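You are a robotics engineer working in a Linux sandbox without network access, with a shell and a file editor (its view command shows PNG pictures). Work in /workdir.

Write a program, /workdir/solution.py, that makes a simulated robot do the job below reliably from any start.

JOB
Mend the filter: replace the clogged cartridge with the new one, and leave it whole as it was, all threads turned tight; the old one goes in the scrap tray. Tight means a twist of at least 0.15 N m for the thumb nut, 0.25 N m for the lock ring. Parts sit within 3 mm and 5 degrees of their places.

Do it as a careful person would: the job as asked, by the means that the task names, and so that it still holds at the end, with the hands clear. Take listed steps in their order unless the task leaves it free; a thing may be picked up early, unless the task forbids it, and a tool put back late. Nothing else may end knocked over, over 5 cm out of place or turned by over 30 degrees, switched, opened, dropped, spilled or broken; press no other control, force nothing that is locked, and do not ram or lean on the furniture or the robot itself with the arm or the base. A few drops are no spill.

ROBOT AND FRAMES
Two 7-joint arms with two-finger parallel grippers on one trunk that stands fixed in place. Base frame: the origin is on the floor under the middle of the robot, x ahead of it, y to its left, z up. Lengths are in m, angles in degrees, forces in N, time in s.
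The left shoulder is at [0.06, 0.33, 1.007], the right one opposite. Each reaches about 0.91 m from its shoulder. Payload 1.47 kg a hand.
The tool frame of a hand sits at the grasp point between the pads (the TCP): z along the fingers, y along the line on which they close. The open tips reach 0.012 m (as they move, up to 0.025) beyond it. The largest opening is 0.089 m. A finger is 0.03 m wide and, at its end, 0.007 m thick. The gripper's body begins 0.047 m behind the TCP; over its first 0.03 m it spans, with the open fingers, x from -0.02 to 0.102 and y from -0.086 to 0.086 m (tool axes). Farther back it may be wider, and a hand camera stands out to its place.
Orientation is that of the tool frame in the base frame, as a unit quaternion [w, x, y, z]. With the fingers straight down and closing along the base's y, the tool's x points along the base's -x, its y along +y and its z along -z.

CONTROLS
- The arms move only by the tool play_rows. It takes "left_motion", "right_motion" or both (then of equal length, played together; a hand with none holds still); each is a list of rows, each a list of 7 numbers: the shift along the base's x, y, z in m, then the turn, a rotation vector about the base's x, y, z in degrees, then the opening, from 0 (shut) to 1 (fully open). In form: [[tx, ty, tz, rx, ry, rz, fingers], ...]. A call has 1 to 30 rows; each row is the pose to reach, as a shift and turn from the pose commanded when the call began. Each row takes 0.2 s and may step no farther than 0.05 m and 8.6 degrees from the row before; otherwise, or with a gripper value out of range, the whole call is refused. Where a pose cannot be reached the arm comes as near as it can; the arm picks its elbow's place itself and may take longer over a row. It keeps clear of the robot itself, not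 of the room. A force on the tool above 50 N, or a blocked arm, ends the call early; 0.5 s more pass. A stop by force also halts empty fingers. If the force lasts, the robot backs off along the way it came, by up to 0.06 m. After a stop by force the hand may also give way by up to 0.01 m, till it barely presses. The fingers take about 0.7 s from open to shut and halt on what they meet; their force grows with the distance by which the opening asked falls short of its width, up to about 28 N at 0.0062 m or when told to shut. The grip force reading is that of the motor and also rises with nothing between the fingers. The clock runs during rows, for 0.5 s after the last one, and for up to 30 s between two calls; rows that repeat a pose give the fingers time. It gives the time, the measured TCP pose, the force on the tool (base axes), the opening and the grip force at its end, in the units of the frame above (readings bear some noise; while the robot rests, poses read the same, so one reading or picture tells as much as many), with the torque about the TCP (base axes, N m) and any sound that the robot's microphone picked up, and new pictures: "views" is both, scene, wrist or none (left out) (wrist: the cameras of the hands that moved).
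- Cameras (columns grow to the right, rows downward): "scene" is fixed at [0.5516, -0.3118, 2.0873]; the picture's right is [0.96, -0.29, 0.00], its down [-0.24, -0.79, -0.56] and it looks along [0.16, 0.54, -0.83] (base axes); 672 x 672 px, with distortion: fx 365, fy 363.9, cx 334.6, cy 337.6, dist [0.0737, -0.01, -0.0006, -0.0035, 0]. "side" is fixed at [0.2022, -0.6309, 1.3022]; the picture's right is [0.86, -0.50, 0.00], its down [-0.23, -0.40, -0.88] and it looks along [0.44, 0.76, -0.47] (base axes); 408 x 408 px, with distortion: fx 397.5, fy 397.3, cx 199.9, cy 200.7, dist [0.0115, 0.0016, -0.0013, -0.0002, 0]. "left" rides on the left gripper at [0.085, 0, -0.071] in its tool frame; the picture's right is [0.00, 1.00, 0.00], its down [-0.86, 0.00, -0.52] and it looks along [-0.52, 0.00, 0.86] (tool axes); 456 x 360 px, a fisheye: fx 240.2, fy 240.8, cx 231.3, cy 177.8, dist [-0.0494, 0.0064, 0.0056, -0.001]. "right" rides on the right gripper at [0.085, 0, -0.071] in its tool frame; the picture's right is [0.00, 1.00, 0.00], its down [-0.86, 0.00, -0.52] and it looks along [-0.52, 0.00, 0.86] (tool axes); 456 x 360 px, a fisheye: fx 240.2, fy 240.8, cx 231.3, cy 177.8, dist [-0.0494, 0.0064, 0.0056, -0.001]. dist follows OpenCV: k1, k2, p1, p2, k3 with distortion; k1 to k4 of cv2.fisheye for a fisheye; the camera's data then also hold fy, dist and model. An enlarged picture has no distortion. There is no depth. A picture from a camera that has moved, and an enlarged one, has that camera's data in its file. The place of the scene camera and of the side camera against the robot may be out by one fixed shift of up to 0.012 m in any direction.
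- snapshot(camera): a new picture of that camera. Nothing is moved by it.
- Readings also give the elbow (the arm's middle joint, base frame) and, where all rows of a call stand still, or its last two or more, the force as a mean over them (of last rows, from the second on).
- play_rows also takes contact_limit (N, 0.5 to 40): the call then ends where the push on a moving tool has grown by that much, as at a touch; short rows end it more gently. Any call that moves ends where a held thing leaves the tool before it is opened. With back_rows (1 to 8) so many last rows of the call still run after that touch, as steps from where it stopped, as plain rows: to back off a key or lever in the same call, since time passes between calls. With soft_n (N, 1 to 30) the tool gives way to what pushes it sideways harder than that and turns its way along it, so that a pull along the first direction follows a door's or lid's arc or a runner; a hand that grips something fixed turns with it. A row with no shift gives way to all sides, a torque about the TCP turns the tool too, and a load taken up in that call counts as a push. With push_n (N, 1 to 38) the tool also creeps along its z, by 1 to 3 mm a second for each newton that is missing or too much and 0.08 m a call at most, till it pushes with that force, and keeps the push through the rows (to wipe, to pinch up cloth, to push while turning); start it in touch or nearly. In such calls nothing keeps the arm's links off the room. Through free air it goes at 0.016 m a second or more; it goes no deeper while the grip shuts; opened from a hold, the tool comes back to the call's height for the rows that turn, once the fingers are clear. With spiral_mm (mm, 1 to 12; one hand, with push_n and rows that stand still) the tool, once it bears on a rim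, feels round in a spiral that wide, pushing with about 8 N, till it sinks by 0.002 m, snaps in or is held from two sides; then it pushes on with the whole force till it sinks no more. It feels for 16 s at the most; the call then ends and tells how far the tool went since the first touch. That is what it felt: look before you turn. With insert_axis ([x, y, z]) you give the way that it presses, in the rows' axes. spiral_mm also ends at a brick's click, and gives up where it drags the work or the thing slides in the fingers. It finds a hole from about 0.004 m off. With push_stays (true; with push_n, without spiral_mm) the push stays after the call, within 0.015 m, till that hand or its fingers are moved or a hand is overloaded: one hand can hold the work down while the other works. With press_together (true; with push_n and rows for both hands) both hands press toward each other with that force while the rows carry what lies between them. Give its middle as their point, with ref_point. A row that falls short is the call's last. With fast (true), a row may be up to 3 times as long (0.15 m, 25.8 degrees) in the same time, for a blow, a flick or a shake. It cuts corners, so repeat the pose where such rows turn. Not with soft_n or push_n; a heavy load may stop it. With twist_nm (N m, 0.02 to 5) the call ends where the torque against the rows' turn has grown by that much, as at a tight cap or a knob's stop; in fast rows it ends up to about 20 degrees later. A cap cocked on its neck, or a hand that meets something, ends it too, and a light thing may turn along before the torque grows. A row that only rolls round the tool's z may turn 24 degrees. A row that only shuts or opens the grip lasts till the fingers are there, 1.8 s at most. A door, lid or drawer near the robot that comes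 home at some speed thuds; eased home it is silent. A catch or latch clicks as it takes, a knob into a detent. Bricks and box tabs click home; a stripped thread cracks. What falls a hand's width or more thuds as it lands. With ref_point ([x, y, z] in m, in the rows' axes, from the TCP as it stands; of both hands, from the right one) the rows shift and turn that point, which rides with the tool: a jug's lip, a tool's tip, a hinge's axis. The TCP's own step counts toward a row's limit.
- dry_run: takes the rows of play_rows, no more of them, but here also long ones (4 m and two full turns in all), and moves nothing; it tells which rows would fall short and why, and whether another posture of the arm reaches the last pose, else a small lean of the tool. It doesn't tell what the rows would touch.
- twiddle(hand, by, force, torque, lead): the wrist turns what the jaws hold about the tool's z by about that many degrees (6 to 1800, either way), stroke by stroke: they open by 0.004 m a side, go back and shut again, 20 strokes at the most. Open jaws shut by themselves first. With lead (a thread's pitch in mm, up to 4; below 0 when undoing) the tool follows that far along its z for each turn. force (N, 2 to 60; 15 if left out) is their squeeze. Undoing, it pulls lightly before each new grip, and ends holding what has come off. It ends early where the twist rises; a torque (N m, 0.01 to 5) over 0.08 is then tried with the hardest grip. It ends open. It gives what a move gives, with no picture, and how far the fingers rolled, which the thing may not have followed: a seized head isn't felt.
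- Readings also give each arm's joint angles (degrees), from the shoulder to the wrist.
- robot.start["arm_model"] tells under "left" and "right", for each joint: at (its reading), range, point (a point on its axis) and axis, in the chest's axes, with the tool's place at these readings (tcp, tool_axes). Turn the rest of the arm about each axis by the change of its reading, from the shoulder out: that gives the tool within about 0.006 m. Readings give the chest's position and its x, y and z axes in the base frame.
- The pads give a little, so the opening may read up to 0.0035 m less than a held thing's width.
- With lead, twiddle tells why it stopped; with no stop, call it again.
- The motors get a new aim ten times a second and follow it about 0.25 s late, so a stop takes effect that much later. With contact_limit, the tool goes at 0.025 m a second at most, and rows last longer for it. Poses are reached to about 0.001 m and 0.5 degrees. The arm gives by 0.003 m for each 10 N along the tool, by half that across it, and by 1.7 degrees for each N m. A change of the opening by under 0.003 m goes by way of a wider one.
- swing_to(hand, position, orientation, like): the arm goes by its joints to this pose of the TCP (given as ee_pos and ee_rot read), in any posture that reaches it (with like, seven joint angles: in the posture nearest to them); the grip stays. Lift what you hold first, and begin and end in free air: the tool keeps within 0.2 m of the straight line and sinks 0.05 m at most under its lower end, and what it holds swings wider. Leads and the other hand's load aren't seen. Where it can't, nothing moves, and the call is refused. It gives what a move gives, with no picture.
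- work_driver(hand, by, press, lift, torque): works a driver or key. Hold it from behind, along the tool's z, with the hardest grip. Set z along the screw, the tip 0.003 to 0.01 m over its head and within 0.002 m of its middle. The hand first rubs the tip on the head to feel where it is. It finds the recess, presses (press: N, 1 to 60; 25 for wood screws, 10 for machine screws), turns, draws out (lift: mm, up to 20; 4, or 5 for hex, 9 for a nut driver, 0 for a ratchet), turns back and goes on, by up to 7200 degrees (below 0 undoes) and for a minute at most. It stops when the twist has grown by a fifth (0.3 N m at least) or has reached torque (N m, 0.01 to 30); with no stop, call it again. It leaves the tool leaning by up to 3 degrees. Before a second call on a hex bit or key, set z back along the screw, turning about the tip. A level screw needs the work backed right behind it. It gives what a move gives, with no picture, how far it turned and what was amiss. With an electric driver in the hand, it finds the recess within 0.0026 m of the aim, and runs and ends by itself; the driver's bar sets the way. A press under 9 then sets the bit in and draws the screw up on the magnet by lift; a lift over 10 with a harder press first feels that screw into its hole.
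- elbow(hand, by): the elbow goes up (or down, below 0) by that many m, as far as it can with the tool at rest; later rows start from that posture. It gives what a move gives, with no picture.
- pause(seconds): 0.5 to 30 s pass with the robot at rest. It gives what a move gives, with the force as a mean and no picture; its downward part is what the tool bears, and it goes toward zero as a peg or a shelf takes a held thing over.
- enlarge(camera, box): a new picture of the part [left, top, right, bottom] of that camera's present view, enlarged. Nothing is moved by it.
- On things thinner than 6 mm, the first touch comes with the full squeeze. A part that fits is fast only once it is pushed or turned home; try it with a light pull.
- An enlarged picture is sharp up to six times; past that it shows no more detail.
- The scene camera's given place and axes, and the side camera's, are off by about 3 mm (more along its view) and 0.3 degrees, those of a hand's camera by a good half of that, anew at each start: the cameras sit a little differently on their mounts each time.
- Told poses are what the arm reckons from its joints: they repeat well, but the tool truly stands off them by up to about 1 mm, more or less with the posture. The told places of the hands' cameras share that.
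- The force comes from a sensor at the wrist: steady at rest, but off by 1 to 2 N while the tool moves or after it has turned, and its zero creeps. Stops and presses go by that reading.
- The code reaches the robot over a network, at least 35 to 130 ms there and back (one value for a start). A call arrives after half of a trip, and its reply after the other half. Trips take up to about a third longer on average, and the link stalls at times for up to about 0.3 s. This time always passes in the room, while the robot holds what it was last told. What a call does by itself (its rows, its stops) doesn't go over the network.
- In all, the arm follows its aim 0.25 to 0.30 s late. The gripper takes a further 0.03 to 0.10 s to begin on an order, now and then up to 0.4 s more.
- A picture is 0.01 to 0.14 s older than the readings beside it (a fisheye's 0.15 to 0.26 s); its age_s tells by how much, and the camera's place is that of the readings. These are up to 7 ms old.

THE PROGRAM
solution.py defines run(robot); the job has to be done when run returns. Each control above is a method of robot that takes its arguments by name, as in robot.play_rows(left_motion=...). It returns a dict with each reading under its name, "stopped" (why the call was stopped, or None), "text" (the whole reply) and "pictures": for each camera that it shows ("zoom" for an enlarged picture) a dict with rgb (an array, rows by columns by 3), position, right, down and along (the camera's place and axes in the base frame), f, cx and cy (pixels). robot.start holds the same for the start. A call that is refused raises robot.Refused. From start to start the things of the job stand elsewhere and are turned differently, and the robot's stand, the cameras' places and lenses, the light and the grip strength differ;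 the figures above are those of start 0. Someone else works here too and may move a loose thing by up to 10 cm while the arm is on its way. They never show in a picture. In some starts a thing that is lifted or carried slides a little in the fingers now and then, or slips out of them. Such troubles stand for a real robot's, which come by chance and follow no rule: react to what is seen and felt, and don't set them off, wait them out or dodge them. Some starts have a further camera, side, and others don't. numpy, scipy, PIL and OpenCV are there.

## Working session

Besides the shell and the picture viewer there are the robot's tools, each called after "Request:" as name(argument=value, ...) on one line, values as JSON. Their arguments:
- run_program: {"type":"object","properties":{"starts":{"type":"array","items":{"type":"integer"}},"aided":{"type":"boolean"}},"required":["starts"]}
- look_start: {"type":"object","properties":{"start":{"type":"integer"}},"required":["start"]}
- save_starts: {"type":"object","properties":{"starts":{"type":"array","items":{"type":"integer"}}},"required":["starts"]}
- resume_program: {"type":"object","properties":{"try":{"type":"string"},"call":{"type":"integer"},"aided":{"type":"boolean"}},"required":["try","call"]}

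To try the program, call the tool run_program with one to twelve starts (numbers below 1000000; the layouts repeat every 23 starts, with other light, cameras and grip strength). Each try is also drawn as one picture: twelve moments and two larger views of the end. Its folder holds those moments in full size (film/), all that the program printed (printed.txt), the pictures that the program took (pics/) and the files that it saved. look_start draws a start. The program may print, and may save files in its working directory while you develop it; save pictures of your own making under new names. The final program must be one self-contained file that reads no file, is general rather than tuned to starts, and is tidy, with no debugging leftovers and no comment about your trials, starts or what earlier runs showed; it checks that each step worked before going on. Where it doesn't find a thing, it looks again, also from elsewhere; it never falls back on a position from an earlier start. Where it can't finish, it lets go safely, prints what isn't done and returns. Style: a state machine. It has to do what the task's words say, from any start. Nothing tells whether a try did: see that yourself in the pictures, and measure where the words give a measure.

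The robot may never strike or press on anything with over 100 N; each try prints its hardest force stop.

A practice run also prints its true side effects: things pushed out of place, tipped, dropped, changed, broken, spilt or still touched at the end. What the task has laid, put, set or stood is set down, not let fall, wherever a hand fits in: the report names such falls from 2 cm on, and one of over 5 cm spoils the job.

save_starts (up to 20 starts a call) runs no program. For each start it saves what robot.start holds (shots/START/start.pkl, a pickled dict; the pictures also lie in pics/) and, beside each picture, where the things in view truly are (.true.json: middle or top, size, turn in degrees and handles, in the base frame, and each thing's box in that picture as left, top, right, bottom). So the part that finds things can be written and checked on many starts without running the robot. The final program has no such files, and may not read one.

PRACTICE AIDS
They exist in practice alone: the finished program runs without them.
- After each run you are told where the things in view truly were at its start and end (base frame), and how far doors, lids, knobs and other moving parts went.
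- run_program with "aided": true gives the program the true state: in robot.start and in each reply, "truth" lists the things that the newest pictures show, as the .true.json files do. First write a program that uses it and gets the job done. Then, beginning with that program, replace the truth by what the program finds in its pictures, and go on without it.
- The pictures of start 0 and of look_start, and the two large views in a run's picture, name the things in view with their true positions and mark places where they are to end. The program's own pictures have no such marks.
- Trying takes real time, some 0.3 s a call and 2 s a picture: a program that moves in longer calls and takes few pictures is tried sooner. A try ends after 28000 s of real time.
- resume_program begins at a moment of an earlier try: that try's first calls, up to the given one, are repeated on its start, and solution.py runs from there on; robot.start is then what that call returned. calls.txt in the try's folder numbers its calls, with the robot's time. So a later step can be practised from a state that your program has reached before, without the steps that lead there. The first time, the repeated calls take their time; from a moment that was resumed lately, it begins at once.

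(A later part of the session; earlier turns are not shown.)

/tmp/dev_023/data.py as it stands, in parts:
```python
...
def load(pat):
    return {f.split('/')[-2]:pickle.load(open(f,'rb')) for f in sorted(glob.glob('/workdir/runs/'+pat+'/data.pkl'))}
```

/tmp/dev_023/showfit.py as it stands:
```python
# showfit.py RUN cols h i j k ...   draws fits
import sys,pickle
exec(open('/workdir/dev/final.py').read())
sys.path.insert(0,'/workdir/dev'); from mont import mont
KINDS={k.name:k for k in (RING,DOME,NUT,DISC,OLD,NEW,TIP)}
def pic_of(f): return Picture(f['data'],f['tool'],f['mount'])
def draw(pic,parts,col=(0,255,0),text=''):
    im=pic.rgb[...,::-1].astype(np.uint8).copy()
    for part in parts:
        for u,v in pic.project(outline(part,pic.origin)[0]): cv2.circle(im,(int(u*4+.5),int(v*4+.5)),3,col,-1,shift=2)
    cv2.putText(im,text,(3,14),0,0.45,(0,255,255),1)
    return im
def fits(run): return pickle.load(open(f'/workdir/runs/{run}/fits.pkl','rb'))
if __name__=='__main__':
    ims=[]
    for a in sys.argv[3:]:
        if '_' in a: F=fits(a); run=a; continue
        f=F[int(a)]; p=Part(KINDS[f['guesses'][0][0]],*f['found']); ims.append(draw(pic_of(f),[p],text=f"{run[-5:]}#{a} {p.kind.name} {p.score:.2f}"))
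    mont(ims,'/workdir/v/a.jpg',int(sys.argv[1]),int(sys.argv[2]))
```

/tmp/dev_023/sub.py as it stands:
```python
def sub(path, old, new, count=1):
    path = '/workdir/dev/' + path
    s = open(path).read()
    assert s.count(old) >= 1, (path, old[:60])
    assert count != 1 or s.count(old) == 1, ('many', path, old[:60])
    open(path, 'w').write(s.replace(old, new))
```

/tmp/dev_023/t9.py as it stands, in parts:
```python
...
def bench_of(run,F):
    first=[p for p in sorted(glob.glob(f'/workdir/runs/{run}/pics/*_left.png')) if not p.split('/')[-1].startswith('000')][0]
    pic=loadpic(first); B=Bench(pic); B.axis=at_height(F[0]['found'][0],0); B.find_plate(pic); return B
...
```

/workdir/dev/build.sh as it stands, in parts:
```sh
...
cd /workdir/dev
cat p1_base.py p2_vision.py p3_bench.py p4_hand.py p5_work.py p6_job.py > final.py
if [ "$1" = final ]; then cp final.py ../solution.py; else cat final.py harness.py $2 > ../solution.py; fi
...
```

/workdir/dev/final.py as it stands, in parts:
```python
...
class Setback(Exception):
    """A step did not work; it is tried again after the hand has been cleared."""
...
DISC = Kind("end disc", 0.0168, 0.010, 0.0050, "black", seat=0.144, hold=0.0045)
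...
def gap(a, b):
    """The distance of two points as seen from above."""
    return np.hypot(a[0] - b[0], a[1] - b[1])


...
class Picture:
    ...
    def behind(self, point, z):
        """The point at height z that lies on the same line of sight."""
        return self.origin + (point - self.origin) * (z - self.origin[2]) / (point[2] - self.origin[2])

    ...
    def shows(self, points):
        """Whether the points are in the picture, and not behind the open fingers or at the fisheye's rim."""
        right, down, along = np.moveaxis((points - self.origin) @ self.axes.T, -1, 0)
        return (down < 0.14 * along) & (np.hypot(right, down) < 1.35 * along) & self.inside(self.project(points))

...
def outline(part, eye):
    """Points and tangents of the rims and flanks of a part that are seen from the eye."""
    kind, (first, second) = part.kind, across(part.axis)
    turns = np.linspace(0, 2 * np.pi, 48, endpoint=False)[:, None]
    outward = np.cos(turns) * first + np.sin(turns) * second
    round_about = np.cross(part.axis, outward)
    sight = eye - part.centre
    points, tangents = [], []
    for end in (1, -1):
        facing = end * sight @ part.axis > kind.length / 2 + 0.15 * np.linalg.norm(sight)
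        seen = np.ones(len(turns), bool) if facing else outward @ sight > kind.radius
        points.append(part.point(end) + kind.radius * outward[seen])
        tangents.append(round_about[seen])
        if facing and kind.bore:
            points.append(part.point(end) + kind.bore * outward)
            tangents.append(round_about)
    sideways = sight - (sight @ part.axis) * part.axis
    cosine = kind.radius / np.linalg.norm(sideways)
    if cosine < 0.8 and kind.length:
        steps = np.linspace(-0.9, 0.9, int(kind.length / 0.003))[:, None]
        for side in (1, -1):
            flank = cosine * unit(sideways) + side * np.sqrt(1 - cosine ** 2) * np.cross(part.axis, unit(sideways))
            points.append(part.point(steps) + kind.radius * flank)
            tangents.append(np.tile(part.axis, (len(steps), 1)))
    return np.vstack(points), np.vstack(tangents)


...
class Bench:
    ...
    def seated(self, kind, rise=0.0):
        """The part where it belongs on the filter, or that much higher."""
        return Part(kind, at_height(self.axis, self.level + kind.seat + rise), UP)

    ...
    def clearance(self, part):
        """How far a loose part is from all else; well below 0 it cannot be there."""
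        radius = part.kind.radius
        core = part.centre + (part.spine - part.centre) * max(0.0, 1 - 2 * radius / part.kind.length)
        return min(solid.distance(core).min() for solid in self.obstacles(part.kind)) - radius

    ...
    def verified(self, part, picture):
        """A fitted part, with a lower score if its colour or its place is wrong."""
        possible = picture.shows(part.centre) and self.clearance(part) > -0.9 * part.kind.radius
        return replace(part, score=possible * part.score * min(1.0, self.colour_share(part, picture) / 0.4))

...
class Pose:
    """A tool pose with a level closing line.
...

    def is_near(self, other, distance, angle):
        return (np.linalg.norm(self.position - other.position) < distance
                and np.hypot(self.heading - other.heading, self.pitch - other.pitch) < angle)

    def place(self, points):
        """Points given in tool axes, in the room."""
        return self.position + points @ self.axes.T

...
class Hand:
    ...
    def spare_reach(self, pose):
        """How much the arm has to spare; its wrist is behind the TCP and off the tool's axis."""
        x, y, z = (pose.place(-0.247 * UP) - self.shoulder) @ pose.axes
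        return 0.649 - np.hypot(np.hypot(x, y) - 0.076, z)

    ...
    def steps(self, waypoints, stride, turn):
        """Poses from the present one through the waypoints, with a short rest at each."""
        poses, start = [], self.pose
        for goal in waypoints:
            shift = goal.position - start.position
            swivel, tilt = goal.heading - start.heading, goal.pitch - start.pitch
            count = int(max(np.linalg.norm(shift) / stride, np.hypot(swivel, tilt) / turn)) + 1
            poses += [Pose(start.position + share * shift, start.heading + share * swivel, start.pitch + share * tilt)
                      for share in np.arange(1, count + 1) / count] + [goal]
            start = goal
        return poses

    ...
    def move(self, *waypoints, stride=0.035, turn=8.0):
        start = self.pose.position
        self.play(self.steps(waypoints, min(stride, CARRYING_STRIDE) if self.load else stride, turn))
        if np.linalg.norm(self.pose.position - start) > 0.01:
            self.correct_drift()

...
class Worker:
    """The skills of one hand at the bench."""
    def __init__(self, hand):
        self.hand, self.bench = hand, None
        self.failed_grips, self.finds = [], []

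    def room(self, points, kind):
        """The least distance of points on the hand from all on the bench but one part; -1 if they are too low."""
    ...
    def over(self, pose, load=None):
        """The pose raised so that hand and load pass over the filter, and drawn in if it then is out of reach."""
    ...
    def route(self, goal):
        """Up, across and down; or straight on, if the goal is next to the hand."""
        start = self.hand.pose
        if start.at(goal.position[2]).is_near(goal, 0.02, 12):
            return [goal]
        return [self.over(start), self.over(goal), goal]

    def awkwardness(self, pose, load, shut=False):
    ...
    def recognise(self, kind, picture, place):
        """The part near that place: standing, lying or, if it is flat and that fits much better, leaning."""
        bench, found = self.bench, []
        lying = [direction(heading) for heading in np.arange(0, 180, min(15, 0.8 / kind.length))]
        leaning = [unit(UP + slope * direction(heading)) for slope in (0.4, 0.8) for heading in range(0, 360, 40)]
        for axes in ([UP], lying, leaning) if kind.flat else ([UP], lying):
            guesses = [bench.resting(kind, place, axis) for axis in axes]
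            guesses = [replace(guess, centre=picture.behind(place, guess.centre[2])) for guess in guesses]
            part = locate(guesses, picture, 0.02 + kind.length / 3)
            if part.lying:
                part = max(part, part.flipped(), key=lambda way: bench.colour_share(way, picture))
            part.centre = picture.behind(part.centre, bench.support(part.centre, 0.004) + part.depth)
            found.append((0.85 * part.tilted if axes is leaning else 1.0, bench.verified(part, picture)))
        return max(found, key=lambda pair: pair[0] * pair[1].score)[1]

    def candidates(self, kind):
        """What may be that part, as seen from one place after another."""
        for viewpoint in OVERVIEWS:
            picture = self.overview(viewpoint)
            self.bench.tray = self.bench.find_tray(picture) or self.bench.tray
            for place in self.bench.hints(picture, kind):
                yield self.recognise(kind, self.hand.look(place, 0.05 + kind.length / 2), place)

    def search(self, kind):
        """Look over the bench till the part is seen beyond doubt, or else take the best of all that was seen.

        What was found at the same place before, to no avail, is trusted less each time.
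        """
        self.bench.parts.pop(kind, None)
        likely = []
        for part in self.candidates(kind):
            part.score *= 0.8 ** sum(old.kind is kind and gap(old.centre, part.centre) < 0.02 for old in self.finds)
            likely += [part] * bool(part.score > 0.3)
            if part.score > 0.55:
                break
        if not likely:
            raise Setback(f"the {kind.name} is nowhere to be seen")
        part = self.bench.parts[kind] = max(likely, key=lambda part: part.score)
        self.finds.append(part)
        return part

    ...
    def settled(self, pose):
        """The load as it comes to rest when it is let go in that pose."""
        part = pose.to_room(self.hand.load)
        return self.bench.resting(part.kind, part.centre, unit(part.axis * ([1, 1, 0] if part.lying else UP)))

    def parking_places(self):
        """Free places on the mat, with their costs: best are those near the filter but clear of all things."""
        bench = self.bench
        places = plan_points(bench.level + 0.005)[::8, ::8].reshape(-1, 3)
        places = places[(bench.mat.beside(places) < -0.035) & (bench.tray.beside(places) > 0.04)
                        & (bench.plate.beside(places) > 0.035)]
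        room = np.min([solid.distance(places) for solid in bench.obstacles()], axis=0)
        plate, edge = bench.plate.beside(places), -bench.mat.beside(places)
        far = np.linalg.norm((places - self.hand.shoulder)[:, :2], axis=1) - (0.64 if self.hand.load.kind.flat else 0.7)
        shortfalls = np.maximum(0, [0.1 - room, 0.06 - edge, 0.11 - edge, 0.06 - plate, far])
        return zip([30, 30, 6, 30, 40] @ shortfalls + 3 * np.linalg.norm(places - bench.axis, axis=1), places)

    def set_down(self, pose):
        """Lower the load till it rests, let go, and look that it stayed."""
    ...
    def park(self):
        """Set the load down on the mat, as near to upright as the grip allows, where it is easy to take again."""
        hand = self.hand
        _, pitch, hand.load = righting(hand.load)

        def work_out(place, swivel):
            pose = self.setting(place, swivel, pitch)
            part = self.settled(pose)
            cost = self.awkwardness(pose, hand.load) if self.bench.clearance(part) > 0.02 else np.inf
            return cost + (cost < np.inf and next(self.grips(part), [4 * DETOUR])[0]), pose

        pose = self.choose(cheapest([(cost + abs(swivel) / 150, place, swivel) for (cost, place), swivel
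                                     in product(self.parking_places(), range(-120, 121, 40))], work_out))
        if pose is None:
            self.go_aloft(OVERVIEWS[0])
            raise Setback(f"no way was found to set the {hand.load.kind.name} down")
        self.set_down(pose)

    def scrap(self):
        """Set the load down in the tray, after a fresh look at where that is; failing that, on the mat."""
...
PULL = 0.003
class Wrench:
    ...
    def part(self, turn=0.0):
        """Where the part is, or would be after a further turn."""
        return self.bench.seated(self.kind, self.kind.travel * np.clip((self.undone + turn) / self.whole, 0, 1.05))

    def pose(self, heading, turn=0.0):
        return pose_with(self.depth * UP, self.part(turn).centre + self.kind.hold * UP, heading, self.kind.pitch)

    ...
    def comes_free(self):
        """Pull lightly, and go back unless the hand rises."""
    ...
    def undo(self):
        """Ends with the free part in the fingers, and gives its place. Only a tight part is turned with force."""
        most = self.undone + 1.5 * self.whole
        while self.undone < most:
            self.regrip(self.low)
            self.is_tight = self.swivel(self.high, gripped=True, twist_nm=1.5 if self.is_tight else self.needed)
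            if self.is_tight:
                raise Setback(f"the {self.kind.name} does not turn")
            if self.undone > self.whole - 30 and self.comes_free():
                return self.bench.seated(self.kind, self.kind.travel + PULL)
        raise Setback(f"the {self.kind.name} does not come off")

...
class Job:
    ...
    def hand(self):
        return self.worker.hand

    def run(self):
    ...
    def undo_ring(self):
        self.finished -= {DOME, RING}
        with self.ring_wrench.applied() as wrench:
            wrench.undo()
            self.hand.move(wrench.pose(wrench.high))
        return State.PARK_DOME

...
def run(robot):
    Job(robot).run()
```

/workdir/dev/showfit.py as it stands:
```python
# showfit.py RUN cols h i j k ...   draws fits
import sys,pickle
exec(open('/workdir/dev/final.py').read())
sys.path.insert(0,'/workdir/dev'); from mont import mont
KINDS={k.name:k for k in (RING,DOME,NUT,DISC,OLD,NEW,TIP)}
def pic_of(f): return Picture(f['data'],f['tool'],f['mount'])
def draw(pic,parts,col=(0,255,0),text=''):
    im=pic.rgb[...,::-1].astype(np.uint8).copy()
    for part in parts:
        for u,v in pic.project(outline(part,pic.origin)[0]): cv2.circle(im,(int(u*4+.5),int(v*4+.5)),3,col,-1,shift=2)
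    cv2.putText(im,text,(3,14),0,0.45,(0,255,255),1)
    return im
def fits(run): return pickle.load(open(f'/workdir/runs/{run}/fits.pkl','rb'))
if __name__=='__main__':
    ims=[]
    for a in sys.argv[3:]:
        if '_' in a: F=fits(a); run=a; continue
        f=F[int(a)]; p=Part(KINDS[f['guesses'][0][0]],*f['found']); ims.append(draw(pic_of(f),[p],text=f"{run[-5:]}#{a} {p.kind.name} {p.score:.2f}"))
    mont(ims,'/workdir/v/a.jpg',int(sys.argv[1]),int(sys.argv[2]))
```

```bash
cd /workdir/dev; cat > t23.py <<'EOF'
import sys,glob; sys.path.insert(0,'/workdir/dev')
import showfit as S
import t22
from t9 import *
def one(run):
    F=fits(run); B=bench_of(run,F); w=Worker(None); w.bench=B; out=[]; seen=set()
    got=[]; v=B.verified
    def spy(p,pic): r=v(p,pic); got.append(r); return r
    B.verified=spy
    for i,f in enumerate(F):
        kind=KINDS[f['guesses'][0][0]]
        if len(f['guesses'])<5 or kind is not DISC: continue
        pic=pic_of(f); place=pic.behind(f['guesses'][0][1],B.level); t=f['truth'].get(kind.name); c=np.array(t['centre'])
        key=(kind.name,*np.round(place[:2]/0.02))
        if key in seen or gap(c,pic.behind(place,c[2]))>0.025: continue
        seen.add(key); s=f"{run[-2:]}#{i} tilt {t['tilt']} z {c[2]}: "
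        for o in (t22.old,t22.new):
            S.outline=o; got.clear(); w.recognise(kind,pic,place)
            s+=' | '.join(f"{p.score:.2f} t{np.degrees(np.arccos(p.axis[2])):.0f} e{1000*gap(p.centre,c):.0f}" for p in got)+'   ##  '
        out.append(s)
    return out
if __name__=='__main__':
    print(*sum(Pool(2).map(one,[x.split('/')[-1] for a in sys.argv[1:] for x in sorted(glob.glob('/workdir/runs/'+a))]),[]),sep='\n')
EOF
time python3 t23.py '023_*' '024_*'
```

```text
73#21 tilt 0 z 0.754: 0.72 t0 e0 | 0.02 t89 e19 | 0.71 t22 e2   ##  0.71 t0 e0 | 0.02 t89 e19 | 0.72 t21 e1   ##  
74#21 tilt 0 z 0.754: 0.63 t0 e3 | 0.33 t89 e12 | 0.61 t18 e2   ##  0.65 t0 e3 | 0.40 t88 e12 | 0.63 t18 e1   ##  
75#29 tilt 22 z 0.76: 0.52 t0 e3 | 0.00 t88 e22 | 0.67 t25 e2   ##  0.56 t0 e3 | 0.00 t88 e22 | 0.67 t24 e2   ##  
75#35 tilt 22 z 0.76: 0.34 t0 e3 | 0.51 t84 e3 | 0.63 t23 e3   ##  0.38 t0 e3 | 0.50 t88 e3 | 0.61 t23 e3   ##  
75#41 tilt 22 z 0.76: 0.45 t0 e4 | 0.00 t86 e19 | 0.54 t23 e1   ##  0.50 t0 e3 | 0.42 t91 e12 | 0.71 t19 e2   ##  
76#18 tilt 0 z 0.754: 0.64 t0 e1 | 0.33 t86 e10 | 0.64 t22 e3   ##  0.68 t0 e1 | 0.37 t90 e16 | 0.62 t17 e3   ##  
77#35 tilt 0 z 0.754: 0.62 t0 e1 | 0.44 t85 e1 | 0.49 t17 e2   ##  0.63 t0 e1 | 0.48 t84 e1 | 0.56 t20 e2   ##  
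77#40 tilt 180 z 0.766: 0.62 t0 e2 | 0.00 t91 e24 | 0.69 t18 e2   ##  0.64 t0 e2 | 0.00 t91 e24 | 0.68 t39 e2   ##  
80#30 tilt 0 z 0.754: 0.64 t0 e1 | 0.31 t91 e15 | 0.59 t15 e1   ##  0.67 t0 e1 | 0.37 t92 e12 | 0.58 t17 e1   ##  
82#33 tilt 35 z 0.762: 0.46 t0 e1 | 0.34 t90 e17 | 0.64 t40 e5   ##  0.53 t0 e1 | 0.39 t89 e17 | 0.61 t39 e3   ##  
82#67 tilt 35 z 0.762: 0.32 t0 e4 | 0.33 t84 e7 | 0.57 t36 e4   ##  0.35 t0 e5 | 0.38 t90 e9 | 0.57 t36 e4   ##  
82#76 tilt 35 z 0.762: 0.36 t0 e5 | 0.36 t89 e13 | 0.56 t38 e3   ##  0.39 t0 e5 | 0.40 t93 e7 | 0.59 t25 e3   ##  
83#21 tilt 180 z 0.766: 0.65 t0 e1 | 0.05 t90 e25 | 0.67 t18 e2   ##  0.69 t0 e1 | 0.05 t90 e25 | 0.64 t22 e2   ##  
83#23 tilt 180 z 0.766: 0.66 t0 e1 | 0.00 t90 e26 | 0.66 t17 e1   ##  0.72 t0 e1 | 0.00 t90 e26 | 0.64 t17 e1   ##  
86#26 tilt 0 z 0.766: 0.61 t0 e0 | 0.33 t92 e11 | 0.71 t17 e1   ##  0.65 t0 e0 | 0.33 t91 e9 | 0.61 t18 e1   ##  
86#54 tilt 0 z 0.766: 0.55 t0 e1 | 0.06 t93 e38 | 0.56 t21 e3   ##  0.54 t0 e0 | 0.06 t90 e37 | 0.58 t20 e3   ##  
86#244 tilt 0 z 0.766: 0.50 t0 e0 | 0.40 t92 e1 | 0.55 t21 e3   ##  0.55 t0 e0 | 0.44 t92 e1 | 0.57 t21 e3   ##  
87#26 tilt 180 z 0.766: 0.67 t0 e2 | 0.39 t93 e21 | 0.78 t17 e2   ##  0.68 t0 e3 | 0.42 t88 e3 | 0.73 t22 e3   ##  
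87#72 tilt 180 z 0.766: 0.60 t0 e2 | 0.41 t91 e1 | 0.58 t22 e2   ##  0.66 t0 e2 | 0.44 t92 e1 | 0.57 t21 e2   ##  
87#110 tilt 180 z 0.766: 0.63 t0 e1 | 0.00 t91 e23 | 0.50 t18 e3   ##  0.63 t0 e1 | 0.23 t91 e20 | 0.53 t17 e4   ##  
87#288 tilt 180 z 0.766: 0.60 t0 e1 | 0.36 t93 e3 | 0.50 t17 e3   ##  0.59 t0 e1 | 0.37 t91 e3 | 0.55 t18 e3   ##  
87#1442 tilt 180 z 0.766: 0.67 t0 e2 | 0.41 t92 e22 | 0.78 t17 e2   ##  0.70 t0 e1 | 0.45 t93 e21 | 0.77 t18 e2   ##  
88#24 tilt 0 z 0.754: 0.57 t0 e3 | 0.41 t84 e23 | 0.59 t19 e3   ##  0.62 t0 e3 | 0.41 t84 e23 | 0.59 t16 e4   ##  
88#28 tilt 0 z 0.754: 0.65 t0 e2 | 0.33 t88 e13 | 0.65 t21 e1   ##  0.66 t0 e2 | 0.38 t92 e8 | 0.62 t19 e1   ##  
88#391 tilt 0 z 0.766: 0.70 t0 e2 | 0.06 t90 e31 | 0.69 t17 e2   ##  0.70 t0 e2 | 0.06 t90 e31 | 0.69 t19 e2   ##  
88#407 tilt 0 z 0.766: 0.71 t0 e2 | 0.51 t93 e17 | 0.65 t21 e1   ##  0.71 t0 e2 | 0.51 t93 e17 | 0.68 t18 e3   ##  
88#650 tilt 0 z 0.766: 0.43 t0 e2 | 0.24 t87 e39 | 0.50 t18 e5   ##  0.48 t0 e3 | 0.10 t87 e42 | 0.52 t19 e5   ##  
90#23 tilt 30 z 0.761: 0.33 t0 e4 | 0.49 t86 e19 | 0.65 t34 e1   ##  0.37 t0 e5 | 0.49 t86 e19 | 0.64 t35 e1   ##  
90#28 tilt 37 z 0.763: 0.24 t0 e28 | 0.30 t88 e19 | 0.60 t38 e1   ##  0.35 t0 e21 | 0.30 t88 e19 | 0.61 t39 e1   ##  
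90#46 tilt 37 z 0.763: 0.53 t0 e1 | 0.23 t93 e20 | 0.54 t23 e1   ##  0.57 t0 e1 | 0.29 t93 e20 | 0.56 t21 e3   ##  
real	0m53.163s
user	1m21.832s
sys	0m2.652s
```

```bash
cd /workdir; cat > /tmp/ed1.py <<'EOF'
from sub import sub
sub('p2_vision.py', '''    """Points and tangents of the rims and flanks of a part that are seen from the eye."""''',
 '''    """Points and tangents of the rims and flanks that are seen from the eye; a black part shows only its contour."""''')
sub('p2_vision.py', '''        seen = np.ones(len(turns), bool) if facing else outward @ sight > kind.radius
''', '''        near = outward @ sight > kind.radius
        seen = ~near | (kind.colour != "black") if facing else near
''')
sub('p3_bench.py', '''        possible = picture.shows(part.centre) and self.clearance(part) > -0.9 * part.kind.radius
''', '''        possible = self.clearance(part) > -0.9 * part.kind.radius
''')
sub('p4_hand.py', '''    def is_near(self, other, distance, angle):
''', '''    def toward(self, goal, share):
        return Pose(self.position + share * (goal.position - self.position),
                    self.heading + share * (goal.heading - self.heading), self.pitch + share * (goal.pitch - self.pitch))

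    def is_near(self, other, distance, angle):
''')
sub('p4_hand.py', '''        return Pose(self.position + share * (goal.position - self.position),
                    self.heading + share * (goal.heading - self.heading), self.pitch + share * (goal.pitch - self.pitch))
''', '''        swivel, tilt = goal.heading - self.heading, goal.pitch - self.pitch
        return Pose(self.position + share * (goal.position - self.position),
                    self.heading + share * swivel, self.pitch + share * tilt)
''')
sub('p4_hand.py', '''            shift = goal.position - start.position
            swivel, tilt = goal.heading - start.heading, goal.pitch - start.pitch
            count = int(max(np.linalg.norm(shift) / stride, np.hypot(swivel, tilt) / turn)) + 1
            poses += [Pose(start.position + share * shift, start.heading + share * swivel, start.pitch + share * tilt)
                      for share in np.arange(1, count + 1) / count] + [goal]
''', '''            angle = np.hypot(goal.heading - start.heading, goal.pitch - start.pitch)
            count = int(max(np.linalg.norm(goal.position - start.position) / stride, angle / turn)) + 1
            poses += [start.toward(goal, share) for share in np.arange(1, count + 1) / count] + [goal]
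''')
sub('p5_work.py', '''        """Up, across and down; or straight on, if the goal is next to the hand."""
''', '''        """Up, across within the arm's reach, and down; or straight on, if the goal is next to the hand."""
''')
sub('p5_work.py', '''        return [self.over(start), self.over(goal), goal]
''', '''        first, last = self.over(start), self.over(goal)
        between = (first.toward(last, share) for share in (0.2, 0.4, 0.6, 0.8))
        return [first, *(self.over(pose) for pose in between if self.hand.spare_reach(pose) < 0), last, goal]
''')
sub('p5_work.py', '''            found.append((0.85 * part.tilted if axes is leaning else 1.0, bench.verified(part, picture)))
''', '''            part.score *= picture.shows(part.centre)
            found.append((0.87 * part.tilted if axes is leaning else 1.0, bench.verified(part, picture)))
''')
sub('p5_work.py', '''        for part in self.candidates(kind):
            part.score *= 0.8 ** sum(old.kind is kind and gap(old.centre, part.centre) < 0.02 for old in self.finds)
            likely += [part] * bool(part.score > 0.3)
            if part.score > 0.55:
                break
''', '''        for part in (part for part in self.candidates(kind) if part.score > 0.3):
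            part.score *= 0.8 ** sum(old.kind is kind and gap(old.centre, part.centre) < 0.02 for old in self.finds)
            likely.append(part)
            if part.score > 0.55:
                break
''')
sub('p5_work.py', '''        self.failed_grips, self.finds = [], []

    def room''', '''        self.failed_grips, self.finds, self.used_places = [], [], []

    def room''')
sub('p5_work.py', '''        """Free places on the mat, with their costs: best are those near the filter but clear of all things."""
''', '''        """Free places on the mat, with their costs: best are new ones near the filter but clear of all things."""
''')
sub('p5_work.py', '''        return zip([30, 30, 6, 30, 40] @ shortfalls + 3 * np.linalg.norm(places - bench.axis, axis=1), places)
''', '''        uses = sum(gap(places.T, place) < 0.03 for place in self.used_places)
        return zip([30, 30, 6, 30, 40] @ shortfalls + 3 * gap(places.T, bench.axis) + uses, places)
''')
sub('p5_work.py', '''            raise Setback(f"no way was found to set the {hand.load.kind.name} down")
        self.set_down(pose)
''', '''            raise Setback(f"no way was found to set the {hand.load.kind.name} down")
        self.used_places.append(self.settled(pose).centre)
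        self.set_down(pose)
''')
sub('p6_job.py', '''            self.is_tight = self.swivel(self.high, gripped=True, twist_nm=1.5 if self.is_tight else self.needed)
            if self.is_tight:
                raise Setback(f"the {self.kind.name} does not turn")
            if self.undone > self.whole - 30 and self.comes_free():
                return self.bench.seated(self.kind, self.kind.travel + PULL)
''', '''            stopped = self.swivel(self.high, gripped=True, twist_nm=1.5 if self.is_tight else self.needed)
            is_free = self.undone > self.whole - 30 and self.comes_free()
            self.is_tight = stopped and not is_free
            if is_free:
                return self.bench.seated(self.kind, self.kind.travel + PULL)
            if stopped:
                raise Setback(f"the {self.kind.name} does not turn")
''')
sub('p6_job.py', '''            self.hand.move(wrench.pose(wrench.high))
''', '''            wrench.swivel(wrench.high, gripped=True)
''')
EOF
PYTHONPATH=dev python3 /tmp/ed1.py && dev/build.sh final && awk 'length>120' dev/final.py; cd dev; python3 t23.py '024_start86' '024_start87' | cut -c1-75
```

```text
1797 final.py
86#26 tilt 0 z 0.766: 0.65 t0 e0 | 0.33 t91 e9 | 0.61 t18 e1   ##  0.65 t0 
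86#54 tilt 0 z 0.766: 0.54 t0 e0 | 0.06 t90 e37 | 0.58 t20 e3   ##  0.54 t0
86#244 tilt 0 z 0.766: 0.55 t0 e0 | 0.44 t92 e1 | 0.57 t21 e3   ##  0.55 t0
87#26 tilt 180 z 0.766: 0.68 t0 e3 | 0.42 t88 e3 | 0.73 t22 e3   ##  0.68 t
87#72 tilt 180 z 0.766: 0.66 t0 e2 | 0.44 t92 e1 | 0.57 t21 e2   ##  0.66 t
87#110 tilt 180 z 0.766: 0.63 t0 e1 | 0.23 t91 e20 | 0.53 t17 e4   ##  0.63
87#288 tilt 180 z 0.766: 0.59 t0 e1 | 0.37 t91 e3 | 0.55 t18 e3   ##  0.59 
87#1442 tilt 180 z 0.766: 0.70 t0 e1 | 0.45 t93 e21 | 0.77 t18 e2   ##  0.7
```

```bash
cd /workdir; rm -rf /tmp/dev_025; cp -r dev /tmp/dev_025
cmp solution.py dev/final.py && echo same
```

```text
same
```

Request:
run_program(starts=[92,93,94,95,96,97,98,99,100,101,102,103])

```text
start 92: the program ran to its end; ended at 1605 s after 780 calls; force stops 0; side effects: none; picture: runs/025_start92/film.png
truly, at the start (base frame, m): filter head middle [0.687, 0.11, 0.829], turned -45.0 degrees; new cartridge middle [0.727, 0.393, 0.756], turned 175.0 degrees; end disc middle [0.687, 0.11, 0.893], turned -45.0 degrees; filter dome middle [0.687, 0.11, 0.866], turned -45.0 degrees; thumb nut middle [0.687, 0.11, 0.904], turned -45.0 degrees; lock ring middle [0.687, 0.11, 0.81], turned -45.0 degrees; clogged cartridge middle [0.687, 0.11, 0.852], turned -45.0 degrees; filter scrap top [0.65, -0.213, 0.753], turned -96.0 degrees
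truly, at the end (base frame, m): filter head middle [0.688, 0.111, 0.829], turned -45.0 degrees; new cartridge middle [0.687, 0.111, 0.852], turned -39.0 degrees; end disc middle [0.688, 0.112, 0.893], turned -48.0 degrees; filter dome middle [0.689, 0.111, 0.866], turned -45.0 degrees; thumb nut middle [0.688, 0.111, 0.904], turned 76.0 degrees; lock ring middle [0.688, 0.111, 0.81], turned 19.0 degrees; clogged cartridge middle [0.652, -0.214, 0.789], turned -39.0 degrees; filter scrap top [0.65, -0.213, 0.753], turned -96.0 degrees; filter board middle [0.677, 0.025, 0.744], turned -96.0 degrees
UNDO_RING: the lock ring does not turn
UNDO_RING: the lock ring does not turn
UNDO_RING: the lock ring does not turn
UNDO_RING: the lock ring does not turn
SCRAP_OLD: the clogged cartridge keeps eluding the hand
SCRAP_OLD: the clogged cartridge keeps eluding the hand
The filter is mended.

start 93: the program ran to its end; ended at 1511 s after 752 calls; force stops 0; side effects: none; picture: runs/025_start93/film.png
truly, at the start (base frame, m): filter head middle [0.651, 0.323, 0.829], turned -87.0 degrees; new cartridge middle [0.655, 0.164, 0.785], turned -111.0 degrees; end disc middle [0.651, 0.323, 0.893], turned -87.0 degrees; filter dome middle [0.651, 0.323, 0.866], turned -87.0 degrees; thumb nut middle [0.651, 0.323, 0.904], turned -87.0 degrees; lock ring middle [0.651, 0.323, 0.81], turned -87.0 degrees; clogged cartridge middle [0.651, 0.323, 0.852], turned -87.0 degrees; filter scrap top [0.647, -0.049, 0.753], turned -93.0 degrees
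truly, at the end (base frame, m): filter head middle [0.653, 0.321, 0.829], turned -87.0 degrees; new cartridge middle [0.653, 0.321, 0.852], turned -99.0 degrees; end disc middle [0.652, 0.321, 0.893], turned -89.0 degrees; filter dome middle [0.653, 0.321, 0.866], turned -88.0 degrees; thumb nut middle [0.653, 0.321, 0.904], turned 56.0 degrees; lock ring middle [0.653, 0.321, 0.81], turned -43.0 degrees; clogged cartridge middle [0.648, -0.05, 0.789], turned -90.0 degrees; filter scrap top [0.648, -0.05, 0.753], turned -93.0 degrees; filter board middle [0.66, 0.19, 0.744], turned -93.0 degrees; filter leaflet middle [0.982, 0.3, 0.873], turned -94.0 degrees; scrap tray middle [0.648, -0.05, 0.764], turned -93.0 degrees
SCRAP_OLD: the clogged cartridge keeps eluding the hand
SCRAP_OLD: the clogged cartridge keeps eluding the hand
TIGHTEN_RING: the left arm did not get there
While clearing the hand: the left arm did not get there
TIGHTEN_RING: the left arm did not get there
While clearing the hand: the left arm did not get there
TIGHTEN_RING: the left arm did not get there
While clearing the hand: the left arm did not get there
TIGHTEN_RING: the left arm did not get there
While clearing the hand: the left arm did not get there
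TIGHTEN_RING: the left arm did not get there
While clearing the hand: the left arm did not get there
TIGHTEN_RING: the left arm did not get there
While clearing the hand: the left arm did not get there
TIGHTEN_RING: the left arm did not get there
While clearing the hand: the left arm did not get there
TIGHTEN_RING: the left arm did not get there
While clearing the hand: the left arm did not get there
TIGHTEN_RING: the left arm did not get there
While clearing the hand: the left arm did not get there
TIGHTEN_RING: the left arm did not get there
While clearing the hand: the left arm did not get there
TIGHTEN_RING: the left arm did not get there
While clearing the hand: the left arm did not get there
TIGHTEN_RING: the left arm did not get there
While clearing the hand: the left arm did not get there
TIGHTEN_RING: the left arm did not get there
While clearing the hand: the left arm did not get there
TIGHTEN_RING: the left arm did not get there
While clearing the hand: the left arm did not get there
TIGHTEN_RING: the left arm did not get there
While clearing the hand: the left arm did not get there
TIGHTEN_RING: the left arm did not get there
While clearing the hand: the left arm did not get there
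While clearing the hand: the left arm did not get there
Gave up at TIGHTEN_RING. Not done: tightening the lock ring

start 94: the program ran to its end; ended at 1520 s after 723 calls; force stops 0; side effects: none; picture: runs/025_start94/film.png
truly, at the start (base frame, m): filter head middle [0.721, 0.27, 0.829], turned -90.0 degrees; new cartridge middle [0.669, 0.421, 0.785], turned 98.0 degrees; end disc middle [0.721, 0.27, 0.893], turned -90.0 degrees; filter dome middle [0.721, 0.27, 0.866], turned -90.0 degrees; thumb nut middle [0.721, 0.27, 0.904], turned -90.0 degrees; lock ring middle [0.721, 0.27, 0.81], turned -90.0 degrees; clogged cartridge middle [0.721, 0.27, 0.852], turned -90.0 degrees; filter scrap top [0.757, -0.013, 0.753], turned -87.0 degrees
truly, at the end (base frame, m): filter head middle [0.721, 0.27, 0.829], turned -90.0 degrees; new cartridge middle [0.721, 0.27, 0.852], turned 84.0 degrees; end disc middle [0.72, 0.27, 0.893], turned -90.0 degrees; filter dome middle [0.72, 0.27, 0.866], turned -88.0 degrees; thumb nut middle [0.721, 0.27, 0.904], turned 74.0 degrees; lock ring middle [0.721, 0.27, 0.81], turned -28.0 degrees; clogged cartridge middle [0.759, -0.012, 0.789], turned -96.0 degrees; filter scrap top [0.757, -0.013, 0.753], turned -87.0 degrees; filter board middle [0.745, 0.227, 0.744], turned -87.0 degrees
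SCRAP_OLD: the clogged cartridge keeps eluding the hand
SCRAP_OLD: the clogged cartridge keeps eluding the hand
The filter is mended.

start 95: the program ran to its end; ended at 1515 s after 746 calls; force stops 0; side effects: none; picture: runs/025_start95/film.png
truly, at the start (base frame, m): filter head middle [0.723, 0.149, 0.829], turned -51.0 degrees; new cartridge middle [0.668, 0.277, 0.785], turned -175.0 degrees; end disc middle [0.723, 0.149, 0.893], turned -51.0 degrees; filter dome middle [0.723, 0.149, 0.866], turned -51.0 degrees; thumb nut middle [0.723, 0.149, 0.904], turned -51.0 degrees; lock ring middle [0.723, 0.149, 0.81], turned -51.0 degrees; clogged cartridge middle [0.723, 0.149, 0.852], turned -51.0 degrees; filter scrap top [0.707, -0.202, 0.753], turned -88.0 degrees
truly, at the end (base frame, m): filter head middle [0.717, 0.151, 0.829], turned -51.0 degrees; new cartridge middle [0.717, 0.151, 0.852], turned 174.0 degrees; end disc middle [0.717, 0.151, 0.893], turned -114.0 degrees; filter dome middle [0.718, 0.151, 0.866], turned -42.0 degrees; thumb nut middle [0.717, 0.151, 0.904], turned -130.0 degrees; lock ring middle [0.717, 0.151, 0.81], turned -22.0 degrees; clogged cartridge middle [0.708, -0.203, 0.789], turned -60.0 degrees; filter scrap top [0.707, -0.203, 0.753], turned -88.0 degrees; filter board middle [0.699, 0.037, 0.744], turned -88.0 degrees
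SCRAP_OLD: the clogged cartridge keeps eluding the hand
SCRAP_OLD: the clogged cartridge keeps eluding the hand
FIT_DISC: the end disc slipped out
The filter is mended.

start 96: the program ran to its end; ended at 1364 s after 692 calls; force stops 0; side effects: none; picture: runs/025_start96/film.png
truly, at the start (base frame, m): filter head middle [0.701, 0.115, 0.829], turned -100.0 degrees; new cartridge middle [0.665, 0.37, 0.785], turned -143.0 degrees; end disc middle [0.701, 0.115, 0.893], turned -100.0 degrees; filter dome middle [0.701, 0.115, 0.866], turned -100.0 degrees; thumb nut middle [0.701, 0.115, 0.904], turned -100.0 degrees; lock ring middle [0.701, 0.115, 0.81], turned -100.0 degrees; clogged cartridge middle [0.701, 0.115, 0.852], turned -100.0 degrees; filter scrap top [0.666, -0.169, 0.753], turned -95.0 degrees
truly, at the end (base frame, m): filter head middle [0.701, 0.115, 0.829], turned -100.0 degrees; new cartridge middle [0.701, 0.115, 0.852], turned -166.0 degrees; end disc middle [0.7, 0.115, 0.893], turned -111.0 degrees; filter dome middle [0.7, 0.116, 0.866], turned -99.0 degrees; thumb nut middle [0.701, 0.115, 0.904], turned 123.0 degrees; lock ring middle [0.701, 0.115, 0.81], turned -36.0 degrees; clogged cartridge middle [0.665, -0.169, 0.789], turned -90.0 degrees; filter scrap top [0.666, -0.169, 0.753], turned -95.0 degrees; filter board middle [0.685, 0.07, 0.744], turned -95.0 degrees
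SCRAP_OLD: the clogged cartridge keeps eluding the hand
SCRAP_OLD: the clogged cartridge keeps eluding the hand
The filter is mended.

start 97: the program ran to its end; ended at 1299 s after 673 calls; force stops 0; side effects: none; picture: runs/025_start97/film.png
truly, at the start (base frame, m): filter head middle [0.702, 0.219, 0.829], turned -87.0 degrees; new cartridge middle [0.671, 0.366, 0.785], turned 106.0 degrees; end disc middle [0.702, 0.219, 0.893], turned -87.0 degrees; filter dome middle [0.702, 0.219, 0.866], turned -87.0 degrees; thumb nut middle [0.702, 0.219, 0.904], turned -87.0 degrees; lock ring middle [0.702, 0.219, 0.81], turned -87.0 degrees; clogged cartridge middle [0.702, 0.219, 0.852], turned -87.0 degrees; filter scrap top [0.722, -0.082, 0.753], turned -84.0 degrees
truly, at the end (base frame, m): filter head middle [0.701, 0.218, 0.829], turned -87.0 degrees; new cartridge middle [0.702, 0.218, 0.852], turned 93.0 degrees; end disc middle [0.701, 0.219, 0.893], turned -86.0 degrees; filter dome middle [0.702, 0.218, 0.866], turned -88.0 degrees; thumb nut middle [0.701, 0.218, 0.904], turned 131.0 degrees; lock ring middle [0.701, 0.218, 0.81], turned -77.0 degrees; clogged cartridge middle [0.724, -0.083, 0.789], turned -78.0 degrees; filter scrap top [0.722, -0.082, 0.753], turned -84.0 degrees; filter board middle [0.696, 0.156, 0.744], turned -84.0 degrees
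SCRAP_OLD: the clogged cartridge keeps eluding the hand
SCRAP_OLD: the clogged cartridge keeps eluding the hand
The filter is mended.

start 98: the program ran to its end; ended at 1443 s after 729 calls; force stops 0; side effects: none; picture: runs/025_start98/film.png
truly, at the start (base frame, m): filter head middle [0.645, 0.184, 0.829], turned -61.0 degrees; new cartridge middle [0.609, 0.337, 0.785], turned 170.0 degrees; end disc middle [0.645, 0.184, 0.893], turned -61.0 degrees; filter dome middle [0.645, 0.184, 0.866], turned -61.0 degrees; thumb nut middle [0.645, 0.184, 0.904], turned -61.0 degrees; lock ring middle [0.645, 0.184, 0.81], turned -61.0 degrees; clogged cartridge middle [0.645, 0.184, 0.852], turned -61.0 degrees; filter scrap top [0.694, -0.104, 0.753], turned -84.0 degrees; scrap tray middle [0.694, -0.104, 0.764], turned -84.0 degrees; filter board middle [0.668, 0.134, 0.744], turned -84.0 degrees
truly, at the end (base frame, m): filter head middle [0.646, 0.182, 0.829], turned -61.0 degrees; new cartridge middle [0.646, 0.181, 0.852], turned 155.0 degrees; end disc middle [0.645, 0.181, 0.893], turned -61.0 degrees; filter dome middle [0.645, 0.182, 0.866], turned -61.0 degrees; thumb nut middle [0.646, 0.182, 0.904], turned 16.0 degrees; lock ring middle [0.646, 0.182, 0.81], turned 0.0 degrees; clogged cartridge middle [0.695, -0.106, 0.789], turned -51.0 degrees; filter scrap top [0.694, -0.105, 0.753], turned -84.0 degrees; filter board middle [0.668, 0.133, 0.744], turned -84.0 degrees
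PARK_NUT: the thumb nut slipped out
SCRAP_OLD: the clogged cartridge keeps eluding the hand
SCRAP_OLD: the clogged cartridge keeps eluding the hand
The filter is mended.

start 99: the program ran to its end; ended at 1348 s after 673 calls; force stops 0; side effects: none; picture: runs/025_start99/film.png
truly, at the start (base frame, m): filter head middle [0.682, 0.116, 0.829], turned -113.0 degrees; new cartridge middle [0.824, 0.217, 0.785], turned -139.0 degrees; end disc middle [0.682, 0.116, 0.893], turned -113.0 degrees; filter dome middle [0.682, 0.116, 0.866], turned -113.0 degrees; thumb nut middle [0.682, 0.116, 0.904], turned -113.0 degrees; lock ring middle [0.682, 0.116, 0.81], turned -113.0 degrees; clogged cartridge middle [0.682, 0.116, 0.852], turned -113.0 degrees; filter scrap top [0.723, -0.16, 0.753], turned -86.0 degrees
truly, at the end (base frame, m): filter head middle [0.682, 0.116, 0.829], turned -113.0 degrees; new cartridge middle [0.682, 0.116, 0.852], turned -150.0 degrees; end disc middle [0.682, 0.116, 0.893], turned -115.0 degrees; filter dome middle [0.682, 0.116, 0.866], turned -113.0 degrees; thumb nut middle [0.682, 0.116, 0.904], turned -103.0 degrees; lock ring middle [0.682, 0.116, 0.81], turned -51.0 degrees; clogged cartridge middle [0.725, -0.161, 0.789], turned -116.0 degrees; filter scrap top [0.723, -0.16, 0.753], turned -86.0 degrees; filter board middle [0.707, 0.079, 0.744], turned -86.0 degrees
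SCRAP_OLD: the clogged cartridge keeps eluding the hand
SCRAP_OLD: the clogged cartridge keeps eluding the hand
The filter is mended.

start 100: the program ran to its end; ended at 1380 s after 683 calls; force stops 0; side effects: none; picture: runs/025_start100/film.png
truly, at the start (base frame, m): filter head middle [0.667, 0.122, 0.829], turned -88.0 degrees; new cartridge middle [0.721, 0.459, 0.785], turned -6.0 degrees; end disc middle [0.667, 0.122, 0.893], turned -88.0 degrees; filter dome middle [0.667, 0.122, 0.866], turned -88.0 degrees; thumb nut middle [0.667, 0.122, 0.904], turned -88.0 degrees; lock ring middle [0.667, 0.122, 0.81], turned -88.0 degrees; clogged cartridge middle [0.667, 0.122, 0.852], turned -88.0 degrees; filter scrap top [0.681, -0.078, 0.753], turned -96.0 degrees
truly, at the end (base frame, m): filter head middle [0.666, 0.122, 0.829], turned -88.0 degrees; new cartridge middle [0.667, 0.122, 0.852], turned -37.0 degrees; end disc middle [0.666, 0.121, 0.893], turned -99.0 degrees; filter dome middle [0.667, 0.121, 0.866], turned -89.0 degrees; thumb nut middle [0.666, 0.122, 0.904], turned 31.0 degrees; lock ring middle [0.666, 0.122, 0.81], turned -27.0 degrees; clogged cartridge middle [0.683, -0.079, 0.789], turned -88.0 degrees; filter scrap top [0.681, -0.078, 0.753], turned -96.0 degrees; filter board middle [0.708, 0.16, 0.744], turned -96.0 degrees
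SCRAP_OLD: the clogged cartridge keeps eluding the hand
SCRAP_OLD: the clogged cartridge keeps eluding the hand
The filter is mended.

start 101: the program ran to its end; ended at 2145 s after 1067 calls; force stops 0; side effects: none; picture: runs/025_start101/film.png
truly, at the start (base frame, m): filter head middle [0.705, 0.248, 0.829], turned -106.0 degrees; new cartridge middle [0.598, 0.39, 0.785], turned -157.0 degrees; end disc middle [0.705, 0.248, 0.893], turned -106.0 degrees; filter dome middle [0.705, 0.248, 0.866], turned -106.0 degrees; thumb nut middle [0.705, 0.248, 0.904], turned -106.0 degrees; lock ring middle [0.705, 0.248, 0.81], turned -106.0 degrees; clogged cartridge middle [0.705, 0.248, 0.852], turned -106.0 degrees; filter scrap top [0.683, 0.036, 0.753], turned -89.0 degrees
truly, at the end (base frame, m): filter head middle [0.704, 0.25, 0.829], turned -106.0 degrees; new cartridge middle [0.704, 0.25, 0.852], turned -172.0 degrees; end disc middle [0.704, 0.25, 0.893], turned -109.0 degrees; filter dome middle [0.704, 0.25, 0.866], turned -107.0 degrees; thumb nut middle [0.704, 0.25, 0.904], turned -3.0 degrees; lock ring middle [0.704, 0.25, 0.81], turned -95.0 degrees; clogged cartridge middle [0.683, 0.035, 0.789], turned -125.0 degrees; filter scrap top [0.683, 0.037, 0.753], turned -89.0 degrees; filter board middle [0.677, 0.277, 0.744], turned -89.0 degrees; scrap tray middle [0.683, 0.037, 0.764], turned -89.0 degrees
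SCRAP_OLD: the clogged cartridge keeps eluding the hand
SCRAP_OLD: the clogged cartridge keeps eluding the hand
SCRAP_OLD: the clogged cartridge keeps eluding the hand
SCRAP_OLD: the clogged cartridge keeps eluding the hand
FIT_NUT: the fingers missed the thumb nut
The filter is mended.

start 102: the program ran to its end; ended at 1525 s after 727 calls; force stops 0; side effects: none; picture: runs/025_start102/film.png
truly, at the start (base frame, m): filter head middle [0.724, 0.284, 0.829], turned -114.0 degrees; new cartridge middle [0.69, 0.444, 0.785], turned 100.0 degrees; end disc middle [0.724, 0.284, 0.893], turned -114.0 degrees; filter dome middle [0.724, 0.284, 0.866], turned -114.0 degrees; thumb nut middle [0.724, 0.284, 0.904], turned -114.0 degrees; lock ring middle [0.724, 0.284, 0.81], turned -114.0 degrees; clogged cartridge middle [0.724, 0.284, 0.852], turned -114.0 degrees; filter scrap top [0.689, -0.044, 0.753], turned -94.0 degrees
truly, at the end (base frame, m): filter head middle [0.727, 0.285, 0.829], turned -114.0 degrees; new cartridge middle [0.727, 0.285, 0.852], turned 86.0 degrees; end disc middle [0.727, 0.284, 0.893], turned -131.0 degrees; filter dome middle [0.727, 0.285, 0.866], turned -114.0 degrees; thumb nut middle [0.727, 0.285, 0.904], turned 1.0 degrees; lock ring middle [0.727, 0.285, 0.81], turned -48.0 degrees; clogged cartridge middle [0.692, -0.044, 0.789], turned -126.0 degrees; filter scrap top [0.69, -0.044, 0.753], turned -94.0 degrees; filter board middle [0.708, 0.195, 0.744], turned -94.0 degrees
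UNDO_RING: it found no way there; nothing moved
SCRAP_OLD: the clogged cartridge keeps eluding the hand
SCRAP_OLD: the clogged cartridge keeps eluding the hand
The filter is mended.

start 103: the program ran to its end; ended at 1369 s after 665 calls; force stops 0; side effects: none; picture: runs/025_start103/film.png
truly, at the start (base frame, m): filter head middle [0.671, 0.224, 0.829], turned -113.0 degrees; new cartridge middle [0.706, 0.029, 0.785], turned -53.0 degrees; end disc middle [0.671, 0.224, 0.893], turned -113.0 degrees; filter dome middle [0.671, 0.224, 0.866], turned -113.0 degrees; thumb nut middle [0.671, 0.224, 0.904], turned -113.0 degrees; lock ring middle [0.671, 0.224, 0.81], turned -113.0 degrees; clogged cartridge middle [0.671, 0.224, 0.852], turned -113.0 degrees; filter scrap top [0.664, -0.12, 0.753], turned -95.0 degrees
truly, at the end (base frame, m): filter head middle [0.67, 0.224, 0.829], turned -112.0 degrees; new cartridge middle [0.67, 0.224, 0.852], turned -38.0 degrees; end disc middle [0.67, 0.225, 0.893], turned -154.0 degrees; filter dome middle [0.67, 0.225, 0.866], turned -112.0 degrees; thumb nut middle [0.67, 0.224, 0.904], turned 7.0 degrees; lock ring middle [0.67, 0.224, 0.81], turned -121.0 degrees; clogged cartridge middle [0.665, -0.121, 0.789], turned -110.0 degrees; filter scrap top [0.664, -0.12, 0.753], turned -95.0 degrees; filter board middle [0.687, 0.119, 0.744], turned -95.0 degrees
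SCRAP_OLD: the clogged cartridge keeps eluding the hand
SCRAP_OLD: the clogged cartridge keeps eluding the hand
The filter is mended.
```

```bash
cd /workdir
ls runs/025_start96; ls runs/025_start96/pics | wc -l; sed -n 1,12p runs/025_start96/calls.txt | cut -c1-200; grep -n "" runs/025_start96/calls.txt | sed -n 165,230p | cut -c1-150
```

```text
calls.txt
film
film.png
pics
printed.txt
solution.py
554
1 3.0 s swing_to
2 7.0 s swing_to
3 7.2 s snapshot
4 7.5 s enlarge
5 8.7 s swing_to
6 8.8 s snapshot
7 9.7 s enlarge
8 15.3 s play_rows
9 16.6 s play_rows
10 18.2 s play_rows
11 20.0 s play_rows
12 21.0 s play_rows
165:165 327.9 s play_rows
166:166 327.9 s snapshot
167:167 328.8 s enlarge
168:168 333.1 s swing_to
169:169 333.2 s dry_run
170:170 334.2 s play_rows
171:171 339.0 s play_rows
172:172 339.1 s enlarge
173:173 341.6 s play_rows
174:174 343.8 s swing_to
175:175 344.9 s play_rows
176:176 345.0 s snapshot
177:177 345.8 s enlarge
178:178 347.8 s dry_run
179:179 349.0 s play_rows
180:180 352.2 s play_rows
181:181 352.3 s enlarge
182:182 354.9 s play_rows
183:183 356.2 s swing_to
184:184 357.4 s play_rows
185:185 357.5 s snapshot
186:186 358.3 s enlarge
187:187 360.4 s enlarge
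188:188 362.4 s enlarge
189:189 365.0 s enlarge
190:190 366.8 s enlarge
191:191 368.8 s enlarge
192:192 372.9 s swing_to
193:193 372.9 s snapshot
194:194 373.9 s enlarge
195:195 376.4 s dry_run
196:196 378.5 s play_rows
197:197 382.2 s play_rows
198:198 382.3 s enlarge
199:199 384.8 s play_rows
200:200 386.1 s swing_to
201:201 387.3 s play_rows
202:202 387.4 s snapshot
203:203 388.2 s enlarge
204:204 389.8 s enlarge
205:205 391.6 s enlarge
206:206 393.2 s enlarge
207:207 395.2 s enlarge
208:208 397.0 s enlarge
209:209 400.9 s swing_to
210:210 400.9 s snapshot
211:211 401.9 s enlarge
212:212 404.6 s enlarge
213:213 407.1 s enlarge
214:214 409.7 s enlarge
215:215 412.1 s enlarge
216:216 417.2 s swing_to
217:217 417.2 s snapshot
218:218 418.1 s enlarge
219:219 421.1 s enlarge
220:220 422.9 s enlarge
221:221 425.8 s enlarge
222:222 428.6 s enlarge
223:223 431.9 s enlarge
224:224 437.2 s swing_to
225:225 437.3 s snapshot
226:226 438.3 s enlarge
227:227 441.3 s enlarge
228:228 444.2 s enlarge
229:229 446.2 s enlarge
230:230 448.4 s enlarge
```

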